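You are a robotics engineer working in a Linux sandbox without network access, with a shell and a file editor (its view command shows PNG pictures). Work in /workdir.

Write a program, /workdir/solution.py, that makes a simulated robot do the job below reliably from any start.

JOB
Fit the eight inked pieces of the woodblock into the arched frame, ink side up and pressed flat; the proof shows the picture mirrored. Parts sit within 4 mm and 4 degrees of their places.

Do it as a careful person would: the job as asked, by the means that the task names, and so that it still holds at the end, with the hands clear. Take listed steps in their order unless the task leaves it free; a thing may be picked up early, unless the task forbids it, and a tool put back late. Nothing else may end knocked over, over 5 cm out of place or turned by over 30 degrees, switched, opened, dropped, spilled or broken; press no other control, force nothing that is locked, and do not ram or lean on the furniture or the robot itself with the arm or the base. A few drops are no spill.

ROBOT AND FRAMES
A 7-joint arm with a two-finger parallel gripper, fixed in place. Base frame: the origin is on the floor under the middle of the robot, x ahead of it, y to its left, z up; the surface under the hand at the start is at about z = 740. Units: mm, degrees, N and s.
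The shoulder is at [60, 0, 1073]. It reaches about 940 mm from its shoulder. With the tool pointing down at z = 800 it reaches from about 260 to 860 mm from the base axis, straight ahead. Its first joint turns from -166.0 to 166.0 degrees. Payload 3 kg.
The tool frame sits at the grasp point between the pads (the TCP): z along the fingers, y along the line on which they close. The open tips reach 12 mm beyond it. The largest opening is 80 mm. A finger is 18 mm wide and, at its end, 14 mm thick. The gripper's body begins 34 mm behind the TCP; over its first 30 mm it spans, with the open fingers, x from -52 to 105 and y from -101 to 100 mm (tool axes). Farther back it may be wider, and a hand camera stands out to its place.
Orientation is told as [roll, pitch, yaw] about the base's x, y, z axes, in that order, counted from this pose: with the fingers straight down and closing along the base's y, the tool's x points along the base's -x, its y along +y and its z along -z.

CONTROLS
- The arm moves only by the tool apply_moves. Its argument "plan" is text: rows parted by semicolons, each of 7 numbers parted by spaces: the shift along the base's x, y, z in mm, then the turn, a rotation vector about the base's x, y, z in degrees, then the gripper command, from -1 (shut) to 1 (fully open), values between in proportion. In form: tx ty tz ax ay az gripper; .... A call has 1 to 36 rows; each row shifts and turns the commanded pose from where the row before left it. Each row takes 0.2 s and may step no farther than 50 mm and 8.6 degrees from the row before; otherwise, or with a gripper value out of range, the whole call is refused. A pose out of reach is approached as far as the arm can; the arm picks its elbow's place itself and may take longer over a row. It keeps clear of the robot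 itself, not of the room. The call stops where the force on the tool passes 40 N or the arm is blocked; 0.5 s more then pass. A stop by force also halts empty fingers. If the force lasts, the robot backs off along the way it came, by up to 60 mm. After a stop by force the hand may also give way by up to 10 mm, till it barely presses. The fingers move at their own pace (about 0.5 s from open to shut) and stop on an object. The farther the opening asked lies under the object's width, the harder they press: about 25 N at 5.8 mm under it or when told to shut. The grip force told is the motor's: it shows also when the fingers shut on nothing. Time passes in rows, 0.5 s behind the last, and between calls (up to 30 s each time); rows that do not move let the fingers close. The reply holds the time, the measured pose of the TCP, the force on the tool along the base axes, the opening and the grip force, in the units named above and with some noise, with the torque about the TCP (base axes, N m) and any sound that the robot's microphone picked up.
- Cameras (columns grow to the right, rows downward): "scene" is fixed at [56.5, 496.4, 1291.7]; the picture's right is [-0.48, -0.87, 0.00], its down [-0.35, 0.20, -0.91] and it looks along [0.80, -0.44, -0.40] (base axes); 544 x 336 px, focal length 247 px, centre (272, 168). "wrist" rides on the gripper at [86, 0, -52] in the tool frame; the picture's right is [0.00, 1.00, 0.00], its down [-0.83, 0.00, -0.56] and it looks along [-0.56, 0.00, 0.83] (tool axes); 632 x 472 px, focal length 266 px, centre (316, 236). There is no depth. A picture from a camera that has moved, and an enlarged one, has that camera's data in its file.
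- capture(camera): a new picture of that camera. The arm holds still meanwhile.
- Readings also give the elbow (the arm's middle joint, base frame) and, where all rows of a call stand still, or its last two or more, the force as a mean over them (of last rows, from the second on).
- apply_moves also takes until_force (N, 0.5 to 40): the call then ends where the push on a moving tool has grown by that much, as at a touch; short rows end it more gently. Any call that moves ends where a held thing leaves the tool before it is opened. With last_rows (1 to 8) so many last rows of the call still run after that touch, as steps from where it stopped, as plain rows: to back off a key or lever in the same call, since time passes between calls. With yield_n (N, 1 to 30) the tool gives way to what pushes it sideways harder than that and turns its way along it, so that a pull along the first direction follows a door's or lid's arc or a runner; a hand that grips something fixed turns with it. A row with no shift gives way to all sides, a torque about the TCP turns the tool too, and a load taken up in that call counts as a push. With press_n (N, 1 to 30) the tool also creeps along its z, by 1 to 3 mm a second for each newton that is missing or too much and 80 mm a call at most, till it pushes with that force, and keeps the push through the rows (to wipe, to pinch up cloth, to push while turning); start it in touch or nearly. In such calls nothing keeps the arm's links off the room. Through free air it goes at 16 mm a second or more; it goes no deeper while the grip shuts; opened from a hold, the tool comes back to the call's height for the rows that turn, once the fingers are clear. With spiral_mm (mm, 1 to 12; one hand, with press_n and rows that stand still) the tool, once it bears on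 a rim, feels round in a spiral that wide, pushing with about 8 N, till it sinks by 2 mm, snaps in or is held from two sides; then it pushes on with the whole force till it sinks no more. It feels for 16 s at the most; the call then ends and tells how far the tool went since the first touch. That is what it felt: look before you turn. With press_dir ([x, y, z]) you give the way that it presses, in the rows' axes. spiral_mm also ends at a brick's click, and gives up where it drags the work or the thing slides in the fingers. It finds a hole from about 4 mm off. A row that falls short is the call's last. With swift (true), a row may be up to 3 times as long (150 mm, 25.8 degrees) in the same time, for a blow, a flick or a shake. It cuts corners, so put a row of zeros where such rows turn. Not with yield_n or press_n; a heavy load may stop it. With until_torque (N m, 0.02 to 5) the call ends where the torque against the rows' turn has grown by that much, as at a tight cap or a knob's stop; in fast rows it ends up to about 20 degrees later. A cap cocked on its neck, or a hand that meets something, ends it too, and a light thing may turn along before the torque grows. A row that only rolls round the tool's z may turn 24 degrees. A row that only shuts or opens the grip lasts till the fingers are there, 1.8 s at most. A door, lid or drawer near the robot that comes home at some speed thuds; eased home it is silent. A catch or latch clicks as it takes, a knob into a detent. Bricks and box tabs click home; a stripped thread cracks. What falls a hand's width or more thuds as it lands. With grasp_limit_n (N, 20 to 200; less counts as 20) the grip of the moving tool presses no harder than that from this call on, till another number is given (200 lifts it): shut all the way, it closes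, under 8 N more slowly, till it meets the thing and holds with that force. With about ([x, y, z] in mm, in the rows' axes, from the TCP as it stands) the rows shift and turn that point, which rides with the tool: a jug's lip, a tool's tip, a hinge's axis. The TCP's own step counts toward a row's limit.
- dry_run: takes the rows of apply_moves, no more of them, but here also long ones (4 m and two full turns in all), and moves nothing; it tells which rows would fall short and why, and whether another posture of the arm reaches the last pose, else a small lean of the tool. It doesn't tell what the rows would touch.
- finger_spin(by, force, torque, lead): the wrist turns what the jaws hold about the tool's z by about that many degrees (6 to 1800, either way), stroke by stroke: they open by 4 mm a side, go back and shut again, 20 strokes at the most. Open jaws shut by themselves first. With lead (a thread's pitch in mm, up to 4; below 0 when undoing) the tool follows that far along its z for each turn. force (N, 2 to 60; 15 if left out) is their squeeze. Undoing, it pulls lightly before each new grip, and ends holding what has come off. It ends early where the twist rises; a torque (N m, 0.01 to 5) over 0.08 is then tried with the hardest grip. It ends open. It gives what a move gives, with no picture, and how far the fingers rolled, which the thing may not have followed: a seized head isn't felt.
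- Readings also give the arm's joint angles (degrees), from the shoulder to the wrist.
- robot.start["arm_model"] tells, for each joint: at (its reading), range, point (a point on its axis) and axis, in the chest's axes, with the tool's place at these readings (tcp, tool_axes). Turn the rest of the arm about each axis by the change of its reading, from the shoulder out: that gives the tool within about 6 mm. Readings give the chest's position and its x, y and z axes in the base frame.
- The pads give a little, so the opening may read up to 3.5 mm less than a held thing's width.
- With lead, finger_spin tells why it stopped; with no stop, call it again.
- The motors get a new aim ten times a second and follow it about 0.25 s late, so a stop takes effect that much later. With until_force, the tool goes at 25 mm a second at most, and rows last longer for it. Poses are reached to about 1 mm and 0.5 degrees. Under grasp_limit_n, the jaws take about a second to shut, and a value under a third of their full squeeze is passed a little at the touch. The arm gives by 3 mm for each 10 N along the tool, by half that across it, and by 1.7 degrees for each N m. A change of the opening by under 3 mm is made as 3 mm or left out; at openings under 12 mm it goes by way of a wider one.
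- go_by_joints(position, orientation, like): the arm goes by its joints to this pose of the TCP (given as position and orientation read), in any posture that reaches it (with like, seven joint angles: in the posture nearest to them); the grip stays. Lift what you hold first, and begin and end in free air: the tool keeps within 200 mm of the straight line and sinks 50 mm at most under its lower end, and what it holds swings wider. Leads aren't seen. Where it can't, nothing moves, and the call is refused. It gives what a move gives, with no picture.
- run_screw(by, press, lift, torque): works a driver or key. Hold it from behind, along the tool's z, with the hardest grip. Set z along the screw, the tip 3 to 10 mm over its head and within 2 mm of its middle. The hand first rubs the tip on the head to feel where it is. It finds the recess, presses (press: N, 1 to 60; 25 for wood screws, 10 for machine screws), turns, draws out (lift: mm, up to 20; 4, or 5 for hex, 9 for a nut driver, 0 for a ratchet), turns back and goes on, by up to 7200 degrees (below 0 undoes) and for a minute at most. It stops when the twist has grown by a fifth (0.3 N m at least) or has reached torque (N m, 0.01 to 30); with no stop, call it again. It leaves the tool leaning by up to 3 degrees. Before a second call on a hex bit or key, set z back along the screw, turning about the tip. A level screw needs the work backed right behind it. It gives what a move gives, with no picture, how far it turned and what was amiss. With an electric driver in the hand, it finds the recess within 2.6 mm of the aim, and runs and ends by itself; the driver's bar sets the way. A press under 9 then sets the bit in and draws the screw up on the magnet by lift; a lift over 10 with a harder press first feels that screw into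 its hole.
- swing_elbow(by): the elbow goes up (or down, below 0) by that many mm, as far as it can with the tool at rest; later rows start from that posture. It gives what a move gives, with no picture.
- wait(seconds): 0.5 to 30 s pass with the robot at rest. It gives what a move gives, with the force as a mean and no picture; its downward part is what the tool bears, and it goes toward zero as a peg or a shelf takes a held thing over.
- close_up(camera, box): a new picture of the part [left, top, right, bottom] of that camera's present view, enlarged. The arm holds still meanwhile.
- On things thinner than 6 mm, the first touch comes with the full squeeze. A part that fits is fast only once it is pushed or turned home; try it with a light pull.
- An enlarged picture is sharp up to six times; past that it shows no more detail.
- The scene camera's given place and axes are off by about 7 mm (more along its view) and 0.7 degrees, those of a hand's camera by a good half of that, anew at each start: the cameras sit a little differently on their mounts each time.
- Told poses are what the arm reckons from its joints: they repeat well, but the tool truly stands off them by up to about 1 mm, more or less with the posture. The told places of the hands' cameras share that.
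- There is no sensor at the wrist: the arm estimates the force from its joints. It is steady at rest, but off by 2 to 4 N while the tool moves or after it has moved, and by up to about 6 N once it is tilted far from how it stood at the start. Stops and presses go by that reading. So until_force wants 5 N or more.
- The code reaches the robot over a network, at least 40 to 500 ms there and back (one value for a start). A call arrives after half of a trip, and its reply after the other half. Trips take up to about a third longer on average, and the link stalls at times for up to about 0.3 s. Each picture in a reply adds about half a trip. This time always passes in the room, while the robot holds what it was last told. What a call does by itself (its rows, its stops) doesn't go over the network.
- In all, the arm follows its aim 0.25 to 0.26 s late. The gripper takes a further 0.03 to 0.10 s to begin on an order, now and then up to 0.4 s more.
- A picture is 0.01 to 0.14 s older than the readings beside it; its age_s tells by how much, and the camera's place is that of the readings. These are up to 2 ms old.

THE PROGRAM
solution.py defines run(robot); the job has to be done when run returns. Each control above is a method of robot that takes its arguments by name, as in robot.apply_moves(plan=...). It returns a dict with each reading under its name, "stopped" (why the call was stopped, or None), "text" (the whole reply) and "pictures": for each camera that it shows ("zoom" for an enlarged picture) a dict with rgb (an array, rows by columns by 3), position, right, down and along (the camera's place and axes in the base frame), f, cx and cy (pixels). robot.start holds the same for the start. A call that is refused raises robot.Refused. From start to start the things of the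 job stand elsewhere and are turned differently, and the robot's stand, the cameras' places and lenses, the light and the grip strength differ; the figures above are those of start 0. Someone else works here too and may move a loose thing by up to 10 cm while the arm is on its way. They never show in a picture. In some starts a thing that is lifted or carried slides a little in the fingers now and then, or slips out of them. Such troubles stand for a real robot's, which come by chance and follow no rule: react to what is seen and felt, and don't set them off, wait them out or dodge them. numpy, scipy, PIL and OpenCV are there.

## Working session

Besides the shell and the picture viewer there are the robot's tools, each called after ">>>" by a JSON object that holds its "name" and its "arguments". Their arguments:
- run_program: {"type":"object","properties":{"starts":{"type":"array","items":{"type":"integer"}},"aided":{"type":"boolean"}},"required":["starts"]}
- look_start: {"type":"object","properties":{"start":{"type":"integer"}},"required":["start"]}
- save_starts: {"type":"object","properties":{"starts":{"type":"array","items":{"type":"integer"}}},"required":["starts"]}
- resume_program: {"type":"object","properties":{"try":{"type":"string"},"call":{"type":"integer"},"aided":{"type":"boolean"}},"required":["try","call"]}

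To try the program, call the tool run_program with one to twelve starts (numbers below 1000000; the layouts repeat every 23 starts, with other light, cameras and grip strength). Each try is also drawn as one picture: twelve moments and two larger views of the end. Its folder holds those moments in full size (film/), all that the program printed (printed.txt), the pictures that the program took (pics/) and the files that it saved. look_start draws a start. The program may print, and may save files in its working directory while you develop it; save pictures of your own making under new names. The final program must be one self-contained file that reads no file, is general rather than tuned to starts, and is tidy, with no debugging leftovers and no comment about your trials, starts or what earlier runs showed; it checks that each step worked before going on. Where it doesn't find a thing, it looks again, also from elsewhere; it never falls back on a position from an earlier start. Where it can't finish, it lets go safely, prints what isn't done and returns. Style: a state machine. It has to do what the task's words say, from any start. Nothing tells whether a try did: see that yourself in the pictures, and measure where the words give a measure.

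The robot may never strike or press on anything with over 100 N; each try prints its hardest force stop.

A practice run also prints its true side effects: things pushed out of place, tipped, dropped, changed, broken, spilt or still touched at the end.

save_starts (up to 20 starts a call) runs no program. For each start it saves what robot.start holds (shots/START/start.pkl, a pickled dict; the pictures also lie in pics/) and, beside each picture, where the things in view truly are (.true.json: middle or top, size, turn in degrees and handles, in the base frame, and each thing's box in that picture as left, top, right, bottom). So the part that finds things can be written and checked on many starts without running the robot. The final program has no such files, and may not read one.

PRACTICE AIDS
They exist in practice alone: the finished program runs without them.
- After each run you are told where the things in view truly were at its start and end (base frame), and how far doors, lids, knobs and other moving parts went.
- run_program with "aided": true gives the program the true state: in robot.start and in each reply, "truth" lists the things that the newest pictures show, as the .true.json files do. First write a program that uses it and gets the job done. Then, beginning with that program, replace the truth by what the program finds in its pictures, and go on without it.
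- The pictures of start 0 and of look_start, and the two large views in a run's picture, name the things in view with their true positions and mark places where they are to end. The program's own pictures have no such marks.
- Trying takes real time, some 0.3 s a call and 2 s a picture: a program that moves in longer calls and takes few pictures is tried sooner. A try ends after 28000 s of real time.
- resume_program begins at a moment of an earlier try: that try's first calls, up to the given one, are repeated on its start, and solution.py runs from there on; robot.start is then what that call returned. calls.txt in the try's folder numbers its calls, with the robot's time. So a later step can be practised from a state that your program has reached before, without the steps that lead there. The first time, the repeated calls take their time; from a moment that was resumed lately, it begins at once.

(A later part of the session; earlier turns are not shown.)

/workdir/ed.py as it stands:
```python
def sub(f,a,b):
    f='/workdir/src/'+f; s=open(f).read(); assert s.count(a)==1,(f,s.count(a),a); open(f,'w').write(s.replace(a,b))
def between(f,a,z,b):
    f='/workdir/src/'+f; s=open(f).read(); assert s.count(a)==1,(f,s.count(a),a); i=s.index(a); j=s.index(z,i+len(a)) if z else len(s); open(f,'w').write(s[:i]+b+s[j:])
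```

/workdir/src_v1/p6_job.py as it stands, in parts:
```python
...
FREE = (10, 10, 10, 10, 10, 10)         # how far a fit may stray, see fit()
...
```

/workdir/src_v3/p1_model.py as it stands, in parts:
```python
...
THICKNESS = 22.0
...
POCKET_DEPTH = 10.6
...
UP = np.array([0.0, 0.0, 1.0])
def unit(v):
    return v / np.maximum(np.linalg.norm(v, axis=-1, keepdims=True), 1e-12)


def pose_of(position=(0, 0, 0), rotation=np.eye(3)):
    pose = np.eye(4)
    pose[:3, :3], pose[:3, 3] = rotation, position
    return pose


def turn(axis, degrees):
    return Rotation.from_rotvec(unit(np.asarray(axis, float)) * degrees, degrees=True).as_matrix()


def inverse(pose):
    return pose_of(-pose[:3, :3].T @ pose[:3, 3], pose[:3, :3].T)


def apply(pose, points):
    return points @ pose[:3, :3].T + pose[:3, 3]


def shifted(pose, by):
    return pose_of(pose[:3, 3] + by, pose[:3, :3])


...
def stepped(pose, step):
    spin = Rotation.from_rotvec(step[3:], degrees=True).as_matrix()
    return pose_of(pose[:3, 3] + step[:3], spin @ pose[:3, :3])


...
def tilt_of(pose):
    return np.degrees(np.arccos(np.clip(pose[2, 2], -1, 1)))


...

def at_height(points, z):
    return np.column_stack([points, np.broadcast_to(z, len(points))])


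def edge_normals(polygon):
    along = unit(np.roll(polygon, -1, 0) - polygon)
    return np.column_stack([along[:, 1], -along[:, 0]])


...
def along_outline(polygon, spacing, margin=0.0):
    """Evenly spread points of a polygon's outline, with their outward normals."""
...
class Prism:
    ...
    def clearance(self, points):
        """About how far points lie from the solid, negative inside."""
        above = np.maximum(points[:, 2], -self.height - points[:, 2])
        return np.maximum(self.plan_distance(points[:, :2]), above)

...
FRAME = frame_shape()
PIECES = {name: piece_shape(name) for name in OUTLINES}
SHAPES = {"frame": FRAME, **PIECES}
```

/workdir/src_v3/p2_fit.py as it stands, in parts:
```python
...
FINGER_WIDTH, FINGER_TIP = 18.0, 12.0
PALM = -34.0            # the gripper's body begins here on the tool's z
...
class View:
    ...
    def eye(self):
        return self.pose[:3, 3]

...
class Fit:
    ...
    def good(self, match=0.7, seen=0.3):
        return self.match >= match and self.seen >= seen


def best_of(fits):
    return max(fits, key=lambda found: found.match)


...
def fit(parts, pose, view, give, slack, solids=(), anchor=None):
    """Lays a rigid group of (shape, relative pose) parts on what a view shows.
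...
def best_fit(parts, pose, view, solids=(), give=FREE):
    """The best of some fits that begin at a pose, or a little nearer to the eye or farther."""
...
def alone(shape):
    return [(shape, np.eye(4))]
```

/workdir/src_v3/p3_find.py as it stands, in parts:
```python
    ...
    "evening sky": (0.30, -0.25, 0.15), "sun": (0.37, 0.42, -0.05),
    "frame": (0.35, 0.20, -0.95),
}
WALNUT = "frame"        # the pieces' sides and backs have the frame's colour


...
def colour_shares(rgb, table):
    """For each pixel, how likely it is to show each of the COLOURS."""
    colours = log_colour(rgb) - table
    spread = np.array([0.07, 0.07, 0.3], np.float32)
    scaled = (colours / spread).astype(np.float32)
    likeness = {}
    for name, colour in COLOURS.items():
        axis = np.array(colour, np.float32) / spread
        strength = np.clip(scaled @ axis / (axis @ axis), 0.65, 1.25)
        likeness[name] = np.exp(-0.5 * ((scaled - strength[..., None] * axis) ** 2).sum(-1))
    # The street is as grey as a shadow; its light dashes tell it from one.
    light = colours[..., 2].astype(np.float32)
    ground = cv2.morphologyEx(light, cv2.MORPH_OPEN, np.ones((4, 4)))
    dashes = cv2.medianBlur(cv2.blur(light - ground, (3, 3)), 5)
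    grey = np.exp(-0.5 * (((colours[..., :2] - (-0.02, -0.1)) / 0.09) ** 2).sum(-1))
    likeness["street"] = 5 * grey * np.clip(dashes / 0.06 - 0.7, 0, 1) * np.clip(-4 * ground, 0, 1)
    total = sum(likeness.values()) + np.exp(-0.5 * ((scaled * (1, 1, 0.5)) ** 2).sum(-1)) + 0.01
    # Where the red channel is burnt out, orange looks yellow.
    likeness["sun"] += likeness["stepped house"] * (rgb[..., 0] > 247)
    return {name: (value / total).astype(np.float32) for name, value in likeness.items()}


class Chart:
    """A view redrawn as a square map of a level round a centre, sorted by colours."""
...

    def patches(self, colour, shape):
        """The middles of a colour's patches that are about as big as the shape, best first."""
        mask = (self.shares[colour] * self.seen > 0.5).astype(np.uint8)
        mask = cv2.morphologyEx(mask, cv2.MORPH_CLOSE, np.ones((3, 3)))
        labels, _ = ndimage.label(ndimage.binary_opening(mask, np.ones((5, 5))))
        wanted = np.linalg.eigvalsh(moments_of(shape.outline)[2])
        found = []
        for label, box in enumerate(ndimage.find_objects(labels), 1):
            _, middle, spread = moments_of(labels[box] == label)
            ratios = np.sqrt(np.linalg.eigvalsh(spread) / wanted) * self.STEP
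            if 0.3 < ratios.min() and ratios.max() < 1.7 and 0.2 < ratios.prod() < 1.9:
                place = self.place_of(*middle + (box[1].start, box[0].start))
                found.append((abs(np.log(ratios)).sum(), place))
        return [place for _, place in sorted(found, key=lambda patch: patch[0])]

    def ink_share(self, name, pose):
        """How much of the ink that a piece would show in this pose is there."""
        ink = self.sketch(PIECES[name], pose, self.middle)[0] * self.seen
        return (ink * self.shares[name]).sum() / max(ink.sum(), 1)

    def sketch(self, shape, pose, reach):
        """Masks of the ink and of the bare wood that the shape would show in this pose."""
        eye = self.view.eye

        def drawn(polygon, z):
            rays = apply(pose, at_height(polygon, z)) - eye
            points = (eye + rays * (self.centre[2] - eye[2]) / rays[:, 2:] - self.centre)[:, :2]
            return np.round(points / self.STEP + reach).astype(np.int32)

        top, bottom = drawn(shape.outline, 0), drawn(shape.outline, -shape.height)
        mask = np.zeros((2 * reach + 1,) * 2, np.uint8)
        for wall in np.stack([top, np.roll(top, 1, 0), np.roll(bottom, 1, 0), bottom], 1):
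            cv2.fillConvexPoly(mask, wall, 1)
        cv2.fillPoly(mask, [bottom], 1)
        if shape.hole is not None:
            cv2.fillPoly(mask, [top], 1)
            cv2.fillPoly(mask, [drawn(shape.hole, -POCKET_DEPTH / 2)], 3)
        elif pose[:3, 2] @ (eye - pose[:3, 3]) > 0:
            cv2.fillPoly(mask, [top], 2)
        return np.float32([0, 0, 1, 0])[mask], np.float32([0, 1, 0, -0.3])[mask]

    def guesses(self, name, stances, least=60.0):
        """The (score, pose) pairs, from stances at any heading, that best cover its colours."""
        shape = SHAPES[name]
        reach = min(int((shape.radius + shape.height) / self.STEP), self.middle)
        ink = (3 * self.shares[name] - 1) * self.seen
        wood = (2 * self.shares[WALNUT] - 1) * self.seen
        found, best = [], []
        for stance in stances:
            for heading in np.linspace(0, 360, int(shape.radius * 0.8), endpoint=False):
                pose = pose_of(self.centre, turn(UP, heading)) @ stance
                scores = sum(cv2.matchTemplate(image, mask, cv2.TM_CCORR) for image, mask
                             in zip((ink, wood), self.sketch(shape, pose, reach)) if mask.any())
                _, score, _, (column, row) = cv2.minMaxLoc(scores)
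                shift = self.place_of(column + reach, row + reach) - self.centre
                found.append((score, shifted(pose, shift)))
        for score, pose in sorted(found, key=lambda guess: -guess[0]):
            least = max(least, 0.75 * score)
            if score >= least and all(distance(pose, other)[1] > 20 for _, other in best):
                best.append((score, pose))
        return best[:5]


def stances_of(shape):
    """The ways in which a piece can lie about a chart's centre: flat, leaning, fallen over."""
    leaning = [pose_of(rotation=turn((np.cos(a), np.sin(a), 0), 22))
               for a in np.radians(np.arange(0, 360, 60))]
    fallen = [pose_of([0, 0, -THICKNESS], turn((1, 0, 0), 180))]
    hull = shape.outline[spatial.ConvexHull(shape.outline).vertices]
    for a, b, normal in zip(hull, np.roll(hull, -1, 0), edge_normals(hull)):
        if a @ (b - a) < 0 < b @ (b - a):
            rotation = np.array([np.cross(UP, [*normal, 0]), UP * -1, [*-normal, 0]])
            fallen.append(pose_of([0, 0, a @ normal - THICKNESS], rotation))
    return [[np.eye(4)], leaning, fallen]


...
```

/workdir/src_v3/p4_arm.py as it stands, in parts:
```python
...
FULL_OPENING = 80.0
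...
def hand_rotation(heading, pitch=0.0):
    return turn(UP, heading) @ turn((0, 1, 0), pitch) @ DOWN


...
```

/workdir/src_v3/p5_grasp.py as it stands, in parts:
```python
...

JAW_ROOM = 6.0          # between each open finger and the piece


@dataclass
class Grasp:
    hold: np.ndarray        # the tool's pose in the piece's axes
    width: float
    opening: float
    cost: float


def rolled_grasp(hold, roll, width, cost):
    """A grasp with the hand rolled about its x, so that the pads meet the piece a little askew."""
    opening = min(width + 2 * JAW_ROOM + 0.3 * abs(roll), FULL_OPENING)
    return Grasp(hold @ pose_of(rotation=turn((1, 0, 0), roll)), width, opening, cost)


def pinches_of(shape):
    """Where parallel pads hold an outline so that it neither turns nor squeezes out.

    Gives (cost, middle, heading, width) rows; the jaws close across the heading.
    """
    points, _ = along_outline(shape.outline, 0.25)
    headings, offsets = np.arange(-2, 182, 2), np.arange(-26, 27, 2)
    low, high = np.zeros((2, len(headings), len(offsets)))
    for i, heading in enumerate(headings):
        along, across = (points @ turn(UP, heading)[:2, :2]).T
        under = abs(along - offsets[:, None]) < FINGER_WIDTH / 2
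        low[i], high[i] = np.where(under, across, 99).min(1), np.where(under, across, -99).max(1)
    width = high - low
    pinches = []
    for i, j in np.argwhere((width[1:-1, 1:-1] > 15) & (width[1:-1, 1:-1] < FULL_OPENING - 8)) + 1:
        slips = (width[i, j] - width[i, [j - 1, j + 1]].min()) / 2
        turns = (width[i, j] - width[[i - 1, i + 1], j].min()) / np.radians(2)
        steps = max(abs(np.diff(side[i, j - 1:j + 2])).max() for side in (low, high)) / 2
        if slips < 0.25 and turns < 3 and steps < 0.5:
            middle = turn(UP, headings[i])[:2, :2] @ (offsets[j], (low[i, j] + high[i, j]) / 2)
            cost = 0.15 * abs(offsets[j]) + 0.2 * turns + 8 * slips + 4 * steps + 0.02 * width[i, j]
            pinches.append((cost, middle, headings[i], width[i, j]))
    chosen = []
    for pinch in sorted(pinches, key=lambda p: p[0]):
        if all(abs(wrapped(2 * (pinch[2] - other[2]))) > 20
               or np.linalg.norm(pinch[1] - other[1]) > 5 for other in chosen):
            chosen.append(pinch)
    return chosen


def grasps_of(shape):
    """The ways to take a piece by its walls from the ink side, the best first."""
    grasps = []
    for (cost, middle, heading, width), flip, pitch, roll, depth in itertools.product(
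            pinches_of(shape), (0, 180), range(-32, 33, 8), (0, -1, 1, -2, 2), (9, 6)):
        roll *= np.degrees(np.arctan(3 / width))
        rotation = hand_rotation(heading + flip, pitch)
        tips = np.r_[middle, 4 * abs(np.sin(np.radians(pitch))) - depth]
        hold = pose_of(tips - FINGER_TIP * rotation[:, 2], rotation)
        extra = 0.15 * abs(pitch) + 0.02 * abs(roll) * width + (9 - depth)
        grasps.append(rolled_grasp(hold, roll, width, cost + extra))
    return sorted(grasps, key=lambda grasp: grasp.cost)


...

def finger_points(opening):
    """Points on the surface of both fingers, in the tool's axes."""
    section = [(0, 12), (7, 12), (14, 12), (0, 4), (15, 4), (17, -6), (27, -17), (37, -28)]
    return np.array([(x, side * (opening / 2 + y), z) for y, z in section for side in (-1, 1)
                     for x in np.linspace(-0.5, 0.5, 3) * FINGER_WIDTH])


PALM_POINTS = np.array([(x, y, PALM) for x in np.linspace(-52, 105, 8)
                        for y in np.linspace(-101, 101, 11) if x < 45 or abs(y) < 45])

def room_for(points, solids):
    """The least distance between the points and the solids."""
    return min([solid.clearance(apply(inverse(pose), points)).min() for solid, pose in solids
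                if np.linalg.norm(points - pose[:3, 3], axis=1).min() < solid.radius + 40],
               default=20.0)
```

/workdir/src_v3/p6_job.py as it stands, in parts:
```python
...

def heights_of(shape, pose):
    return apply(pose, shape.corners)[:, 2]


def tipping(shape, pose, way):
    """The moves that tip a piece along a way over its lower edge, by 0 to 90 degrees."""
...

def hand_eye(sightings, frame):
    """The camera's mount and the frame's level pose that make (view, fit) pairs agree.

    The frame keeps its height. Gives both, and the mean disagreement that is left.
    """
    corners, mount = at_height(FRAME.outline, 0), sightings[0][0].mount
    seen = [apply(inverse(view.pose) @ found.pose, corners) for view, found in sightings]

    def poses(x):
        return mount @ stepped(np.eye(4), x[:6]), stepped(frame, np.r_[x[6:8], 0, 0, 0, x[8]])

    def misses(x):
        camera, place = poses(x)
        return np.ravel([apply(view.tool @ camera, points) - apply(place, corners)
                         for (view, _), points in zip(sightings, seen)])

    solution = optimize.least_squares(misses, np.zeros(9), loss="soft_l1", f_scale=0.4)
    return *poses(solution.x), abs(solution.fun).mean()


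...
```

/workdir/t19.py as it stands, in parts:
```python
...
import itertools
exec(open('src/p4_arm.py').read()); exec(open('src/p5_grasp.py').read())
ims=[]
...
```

View /workdir/v/a.png

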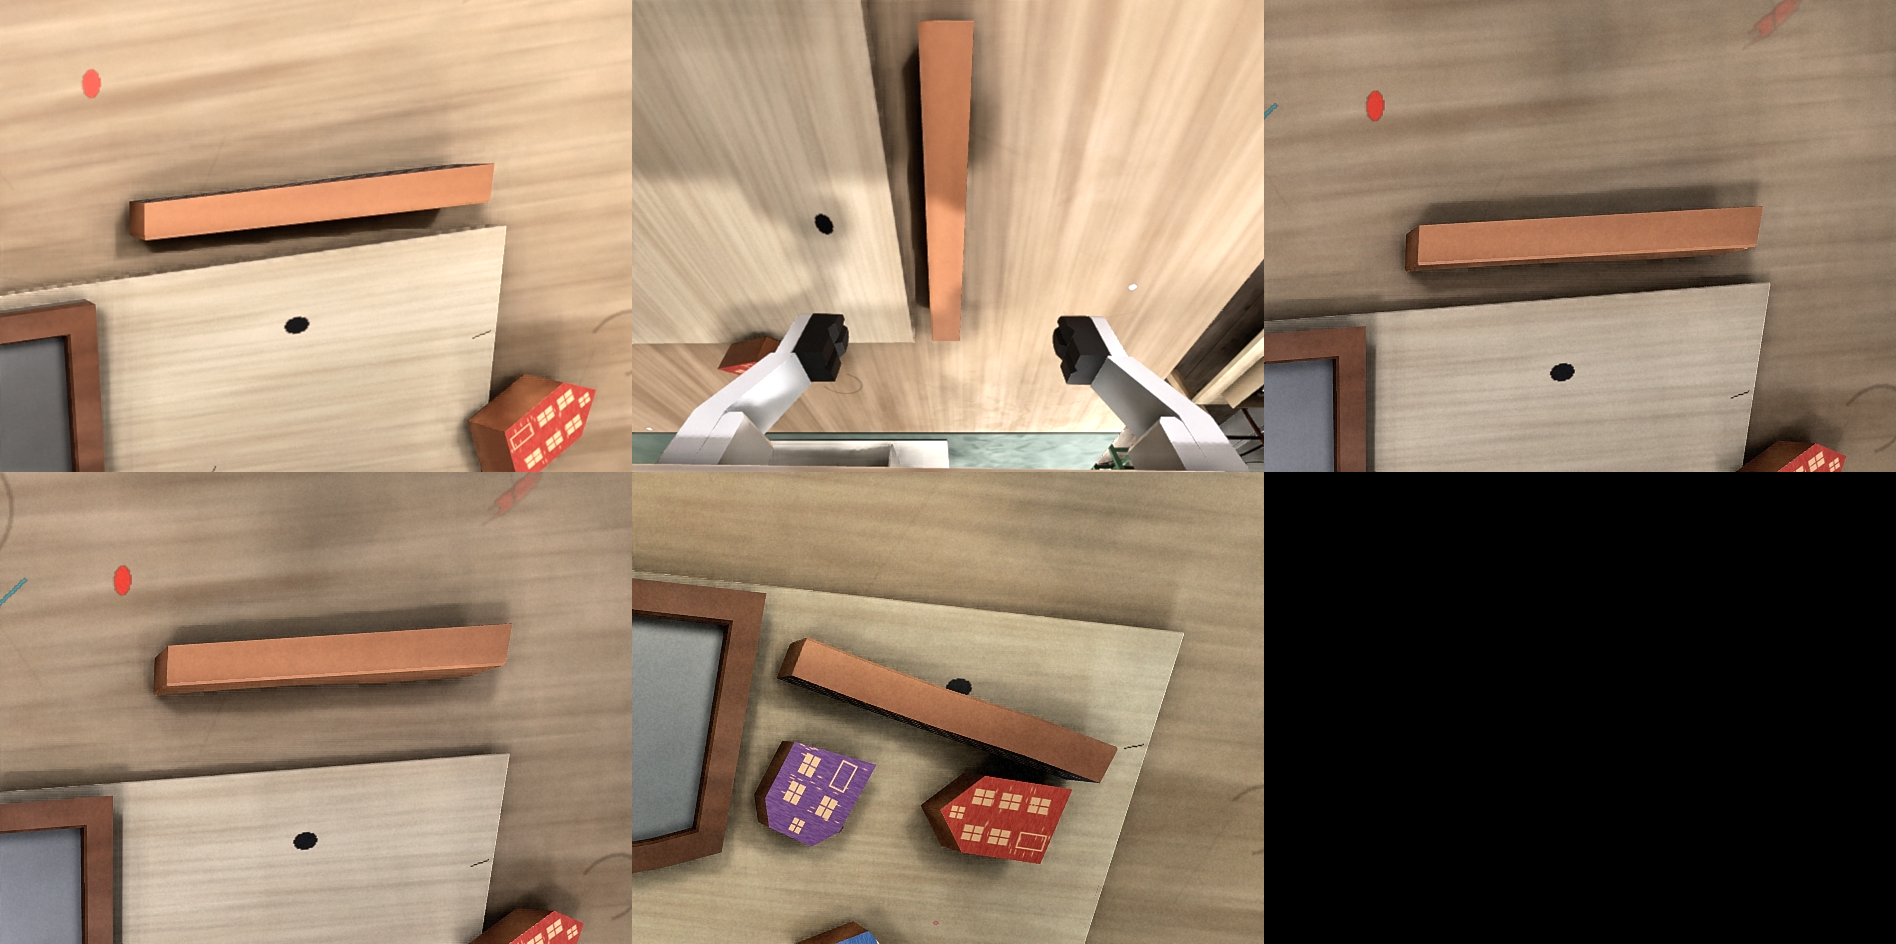

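```bash
cd /workdir; cat > e1.py <<'E'
from ed import *
f='p3_find.py'
sub(f,'''    "frame": (0.35, 0.20, -0.95),
}
WALNUT = "frame"        # the pieces' sides and backs have the frame's colour
''','''    "dark wood": (0.35, 0.20, -0.95), "light wood": (0.24, 0.12, -0.20),
}
WOOD = "wood"           # of the frame, and of the pieces' walls and backs
WALL, INK, BACK, FLOOR = 1, 2, 3, 4     # the parts of a sketch
''')
sub(f,'''    return {name: (value / total)''','''    likeness[WOOD] = likeness.pop("dark wood") + likeness.pop("light wood")
    return {name: (value / total)''')
between(f,'    def patches(self','        mask = cv2.morphologyEx','''    def unexplained(self, solids):
        """Where the chart is seen, and no known thing shows its wood."""
        known = np.zeros(self.seen.shape, bool)
        for solid in solids:
            known |= np.isin(self.sketch(*solid, self.middle), (WALL, BACK))
        return self.seen * ~ndimage.binary_dilation(known)

    def patches(self, colour, shape, solids):
        """The middles of a colour's patches that are about as big as the shape, best first."""
        seen = self.unexplained(solids) if colour == WOOD else self.seen
        mask = (self.shares[colour] * seen > 0.5).astype(np.uint8)
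''')
between(f,'    def ink_share(','        eye = self.view.eye','''    def share(self, colour, shape, pose):
        """How much of the face that a piece would show in this pose has a colour."""
        face = np.isin(self.sketch(shape, pose, self.middle), (INK, BACK)) * self.seen
        return (face * self.shares[colour]).sum() / max(face.sum(), 1)

    def shows_face(self, name, pose):
        """Whether a piece shows its ink, or its back, as it would in this pose."""
        facing = self.view.facing(pose)
        ink, wood = (self.share(colour, PIECES[name], pose) for colour in (name, WOOD))
        return abs(facing) < 0.3 or (ink > wood) == (facing > 0)

    def sketch(self, shape, pose, reach):
        """A map of the parts that the shape would show in this pose."""
''')
between(f,'            cv2.fillConvexPoly(mask, wall, 1)','        found, best = [], []','''            cv2.fillConvexPoly(mask, wall, WALL)
        if shape.hole is not None:
            cv2.fillPoly(mask, [top], WALL)
            return cv2.fillPoly(mask, [drawn(shape.hole, -POCKET_DEPTH / 2)], FLOOR)
        if self.view.facing(pose) > 0:
            return cv2.fillPoly(mask, [top], INK)
        return cv2.fillPoly(mask, [bottom], BACK)

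    def guesses(self, name, stances, solids=(), least=60.0):
        """The (score, pose) pairs, from stances at any heading, that best cover its colours."""
        shape = SHAPES[name]
        reach = min(int((shape.radius + shape.height) / self.STEP), self.middle)
        wood = (2 * self.shares[WOOD] - 1) * self.unexplained(solids)
        layers = [(wood, np.float32([0, 1, 0, 1, -0.3]))]
        if name in PIECES:
            layers.append(((3 * self.shares[name] - 1) * self.seen, np.float32([0, 0, 1, 0, 0])))
''')
sub(f,'''                scores = sum(cv2.matchTemplate(image, mask, cv2.TM_CCORR) for image, mask
                             in zip((ink, wood), self.sketch(shape, pose, reach)) if mask.any())
''','''                sketch = self.sketch(shape, pose, reach)
                scores = sum(cv2.matchTemplate(image, weights[sketch], cv2.TM_CCORR)
                             for image, weights in layers if weights[sketch].any())
''')
between(f,'def stances_of(',None,'''def side_stances_of(shape):
    """The ways in which a piece stands on its side, about a chart's centre."""
    hull = shape.outline[spatial.ConvexHull(shape.outline).vertices]
    return [pose_of([0, 0, a @ out - THICKNESS], [np.cross(UP, [*out, 0]), -UP, [*-out, 0]])
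            for a, b, out in zip(hull, np.roll(hull, -1, 0), edge_normals(hull))
            if a @ (b - a) < 0 < b @ (b - a)]


def stances_of(shape):
    """The ways in which a thing can lie about a chart's centre, in groups, the likeliest first."""
    if shape is FRAME:
        return [[np.eye(4)]]
    leaning = [pose_of(rotation=turn((np.cos(a), np.sin(a), 0), 22))
               for a in np.radians(np.arange(0, 360, 60))]
    return [[np.eye(4)], leaning, [UPSIDE_DOWN, *side_stances_of(shape)],
            [pose @ UPSIDE_DOWN for pose in leaning]]


def overlaps(shape, pose, solids):
    """Whether a piece in this pose would lie well inside other things."""
    points = apply(pose, at_height(along_outline(shape.outline, 3)[0], -THICKNESS / 2))
    return any((solid.clearance(apply(inverse(at), points)) < -1).mean() > 0.25
               for solid, at in solids)


def recognise(name, view, near, spread, solids=()):
    """Finds the thing within spread mm of a place in a view; gives its pose, or None."""
    shape, parts = SHAPES[name], alone(SHAPES[name])
    chart = Chart(view, near, shape.radius + shape.height + spread)
    best, least = Fit(np.eye(4)), 60.0
    for stances in stances_of(shape):
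        for score, pose in chart.guesses(name, stances, solids, least):
            least = max(least, 0.75 * score)
            found = fit(parts, pose, view, FREE, 4, solids)
            if 0.35 < found.match < 0.88:
                found = best_of([found, best_fit(parts, pose, view, solids),
                                 best_fit(parts, found.pose, view, solids)])
            if shape is FRAME or (found.seen > 0.6 and chart.shows_face(name, found.pose)
                                  and not overlaps(shape, found.pose, solids)):
                best = best_of([best, found])
        if best.match > 0.85:
            break
    return best.pose if best.good() else None
''')
sub(f,'''WALL, INK, BACK, FLOOR = 1, 2, 3, 4     # the parts of a sketch
''','''WALL, INK, BACK, FLOOR = 1, 2, 3, 4     # the parts of a sketch
UPSIDE_DOWN = pose_of([0, 0, -THICKNESS], turn((1, 0, 0), 180))
''')

f='p5_grasp.py'
between(f,'@dataclass','def pinches_of','''@dataclass
class Grasp:
    hold: np.ndarray        # the tool's pose in the piece's axes
    width: float
    cost: float
    roll: float = 0.0       # the pads may meet the piece a little askew
    tip: float = 0.0        # a fallen piece is set down tipped by this angle,
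    way: tuple = (0, 0, 0)  # along this one of its own directions

    def __post_init__(self):
        self.hold = self.hold @ pose_of(rotation=turn((1, 0, 0), self.roll))
        self.opening = min(self.width + 2 * JAW_ROOM + 0.3 * abs(self.roll), FULL_OPENING)


''')
sub(f,'''JAW_ROOM = 6.0          # between each open finger and the piece
''','''JAW_ROOM = 6.0          # between each open finger and the piece
HEADROOM = 8.0          # between the palm and the board
PRE_TIP = 22.0          # a piece is tipped this far in the jaws before a finger pushes it over
LAST_RESORT = 40.0      # the cost of a grasp that only serves to move a piece aside
PALM_POINTS = np.array([(x, y, z) for x in np.linspace(-52, 105, 8) for z in (PALM, PALM - 30)
                        for y in np.linspace(-101, 101, 11) if x < 45 or abs(y) < 45])
''')
between(f,'def grasps_of(','def finger_points','''def hold_of(middle, heading, pitch, depth):
    """The tool's pose for a pinch that reaches so deep down the walls."""
    rotation = hand_rotation(heading, pitch)
    tips = np.r_[middle, 4 * abs(np.sin(np.radians(pitch))) - depth]
    return pose_of(tips - FINGER_TIP * rotation[:, 2], rotation)


def grasps_of(pinches):
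    """The ways to take a piece by its walls from the ink side."""
    grasps = []
    for (cost, middle, heading, width), flip, pitch, roll, depth in itertools.product(
            pinches, (0, 180), range(-32, 33, 8), (0, -1, 1, -2, 2), (9, 6)):
        roll *= np.degrees(np.arctan(3 / width))
        cost += 0.15 * abs(pitch) + 0.02 * abs(roll) * width + (9 - depth)
        grasps.append(Grasp(hold_of(middle, heading + flip, pitch, depth), width, cost, roll))
    return grasps


def face_grasps_of(shape, pose):
    """The ways to take a piece that stands on its side: from above, by its two faces."""
    up = unit(pose[2, :3] * (1, 1, 0))
    along = np.cross(up, UP)
    points = at_height(along_outline(shape.outline, 1)[0], 0)
    grasps = []
    for offset, side, pitch in itertools.product((0, -12, 12), (1, -1), (0, -20, 20)):
        top = (points @ up)[abs(points @ along - offset) < 5].max()
        tips = offset * along + (top - 9) * up - THICKNESS / 2 * UP
        rotation = np.column_stack([side * along, side * UP, -up]) @ turn((0, 1, 0), pitch)
        hold = pose_of(tips - FINGER_TIP * rotation[:, 2], rotation)
        roll = side * np.clip(90 - tilt_of(pose), -15, 15)
        grasps.append(Grasp(hold, THICKNESS, 0.1 * abs(offset + abs(pitch)), roll, PRE_TIP, -UP))
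    return grasps


def back_grasps_of(shape, pinches):
    """The ways to take a piece that lies on its ink, and to stand it on a side.

    A narrow one is tipped along the jaws' line. A wide one is taken near one end, with
    the hand leaning, and stood on the other end.
    """
    feet = np.array([-stance[2, :3] for stance in side_stances_of(shape)])
    grasps = []
    for (cost, middle, heading, width), flip in itertools.product(pinches, (0, 180)):
        for pitch, tip in ((0, 0), (-26, 86), (-20, 80), (36, 80), (46, 80), (46, 92)):
            hold = UPSIDE_DOWN @ hold_of(middle * (1, -1), flip - heading, pitch, 9)
            if tip:
                way = unit(hold[:3, 2] * (1, 1, 0))
                grasp = Grasp(hold, width, 0.3 * cost + 0.2 * (92 - tip), 0.0, tip, way)
                fall = heights_of(shape, landing_of(shape, UPSIDE_DOWN, grasp)).min()
                grasp.cost += 0.5 * fall
                if (feet @ way).max() > 0.97 and fall < 25 and shape.radius < 90:
                    grasps.append(grasp)
            else:
                grasps.append(Grasp(hold, width, cost + LAST_RESORT))
                for way in (hold[:3, 1], -hold[:3, 1]):
                    reach = (shape.corners @ way).max()
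                    if reach < 18:
                        grasps.append(Grasp(hold, width, cost + reach, 0.0, PRE_TIP, way))
    return grasps


def resting(shape, pose):
    """The pose, turned by the least angle to one in which the piece rests on level ground."""
    ups = [UP, -UP, *(stance[2, :3] for stance in side_stances_of(shape))]
    up = pose[:3, :3] @ max(ups, key=pose[2, :3].dot)
    return stepped(pose, np.r_[0, 0, 0, unit(np.cross(up, UP)) * np.degrees(np.arccos(min(up[2], 1)))])


def tipped(shape, pose, way, angle):
    """The pose after the piece has tipped along a way over its lowest edge."""
    corners = apply(pose, shape.corners)
    edge = corners[(corners @ (way - 30 * UP)).argmax()]
    return pose_of(edge, turn(np.cross(UP, way), angle)) @ shifted(pose, -edge)


def landing_of(shape, pose, grasp):
    """The pose, over the ground at z = 0, in which a fallen piece is let go of."""
    pose = resting(shape, pose)
    pose = tipped(shape, pose, pose[:3, :3] @ grasp.way, grasp.tip)
    palm = apply(pose @ grasp.hold, PALM_POINTS)[:, 2].min() - HEADROOM - 1
    return shifted(pose, -min(heights_of(shape, pose).min(), palm) * UP)


''')
between(f,'PALM_POINTS = np.array([(x, y, PALM)','def room_for','')
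sub('p1_model.py','def at_height(','''def heights_of(shape, pose):
    return apply(pose, shape.corners)[:, 2]


def at_height(''')
between('p6_job.py','def heights_of(','def hand_eye','')
E
python e1.py; python - <<'E'
import os; os.chdir('/workdir')
from dev import *
for n,sh in PIECES.items():
    g=sorted(back_grasps_of(sh,pinches_of(sh)),key=lambda g:g.cost); best={}
    for x in g:
        p=round(np.degrees(np.arcsin(-x.hold[2,0]))); best.setdefault((p,x.tip),x)
    print(n,len(g),[np.round(-s[2,:2],2).tolist() for s in side_stances_of(sh)])
    print('   ',' | '.join('%s c%.0f fall %.0f way %s at %s'%(k,x.cost,heights_of(sh,landing_of(sh,UPSIDE_DOWN,x)).min(),np.round(x.way[:2],1),np.round(x.hold[:2,3])) for k,x in best.items() if x.tip))
E
```

```text
street 24 [[0.0, -1.0], [1.0, -0.0], [-0.03, 1.0], [-1.0, -0.0]]
    (0, 22.0) c12 fall 0 way [ 0. -1.] at [-22.  -2.]
gabled house 72 [[-0.08, -1.0], [1.0, -0.0], [0.66, 0.75], [-0.66, 0.75], [-1.0, -0.0]]
    (-26, 86) c0 fall 0 way [ 0. -1.] at [-0.  5.] | (46, 92) c1 fall 1 way [-0. -1.] at [-0. 27.] | (46, 80) c2 fall 0 way [-0. -1.] at [-0.  9.] | (-20, 80) c2 fall 0 way [ 0. -1.] at [-0.  4.] | (36, 80) c3 fall 1 way [-0. -1.] at [-0. 19.]
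tree 80 [[-0.06, -1.0], [1.0, -0.0], [0.35, 0.94], [-0.28, 0.96], [-0.76, 0.65], [-1.0, -0.0]]
    (-26, 86) c0 fall 0 way [ 0. -1.] at [-0.  5.] | (46, 92) c1 fall 0 way [-0. -1.] at [-0. 27.] | (46, 80) c2 fall 0 way [-0. -1.] at [-0.  9.] | (-20, 80) c2 fall 0 way [ 0. -1.] at [-0.  4.] | (36, 80) c3 fall 1 way [-0. -1.] at [-0. 19.]
stepped house 114 [[0.0, -1.0], [1.0, -0.0], [0.0, 1.0], [-1.0, -0.0]]
    (46, 92) c-0 fall 0 way [-0.  1.] at [  0. -21.] | (-26, 86) c0 fall 0 way [0. 1.] at [ 0. -5.] | (-20, 80) c2 fall 0 way [0. 1.] at [ 0. -4.] | (46, 80) c2 fall 0 way [-0. -1.] at [0. 9.] | (36, 80) c2 fall 0 way [-0.  1.] at [  0. -13.]
low house 188 [[0.15, -0.99], [1.0, -0.0], [0.81, 0.59], [0.0, 1.0], [-0.81, 0.59], [-1.0, -0.0]]
    (-26, 86) c0 fall 0 way [ 0. -1.] at [1. 5.] | (46, 92) c1 fall 0 way [-0.  1.] at [  1. -33.] | (-20, 80) c2 fall 0 way [0. 1.] at [ 1. -4.] | (46, 80) c2 fall 0 way [-0. -1.] at [1. 9.] | (36, 80) c3 fall 0 way [-0.  1.] at [  1. -25.]
day sky 22 [[-1.0, -0.0], [0.22, -0.98], [-0.16, 0.99], [-0.27, 0.96]]
    (46, 92) c1 fall 0 way [-1. -0.] at [22.  6.] | (-26, 86) c2 fall 0 way [-1. -0.] at [19.  6.] | (36, 80) c3 fall 0 way [-1. -0.] at [21.  6.] | (46, 80) c3 fall 0 way [-1. -0.] at [22.  6.] | (-20, 80) c3 fall 0 way [-1. -0.] at [18.  6.]
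evening sky 68 [[0.0, -1.0], [1.0, -0.0], [0.27, 0.96], [-0.84, -0.54]]
    (-26, 86) c2 fall 0 way [ 1.  -0.2] at [-9. -7.] | (46, 80) c2 fall 0 way [ 0.2 -1. ] at [9. 0.] | (-20, 80) c2 fall 0 way [ 0.2 -1. ] at [10. -4.] | (36, 80) c4 fall 2 way [ 1.  -0.2] at [-11.  -7.] | (46, 92) c4 fall 7 way [ 1.  -0.2] at [-12.  -6.] | (0, 22.0) c19 fall 0 way [0.3 1. ] at [-10.  -7.]
sun 167 [[0.0, -1.0], [0.98, 0.2], [0.83, 0.56], [0.56, 0.83], [0.2, 0.98], [-0.2, 0.98], [-0.56, 0.83], [-0.83, 0.56], [-0.98, 0.2]]
    (-26, 86) c1 fall 0 way [ 0.2 -1. ] at [-1.  5.] | (46, 80) c2 fall 0 way [-1.  0.] at [9. 4.] | (-20, 80) c2 fall 0 way [ 0.2 -1. ] at [-1.  4.] | (36, 80) c4 fall 0 way [0. 1.] at [ -0. -29.] | (46, 92) c4 fall 5 way [0. 1.] at [ -0. -31.]
```

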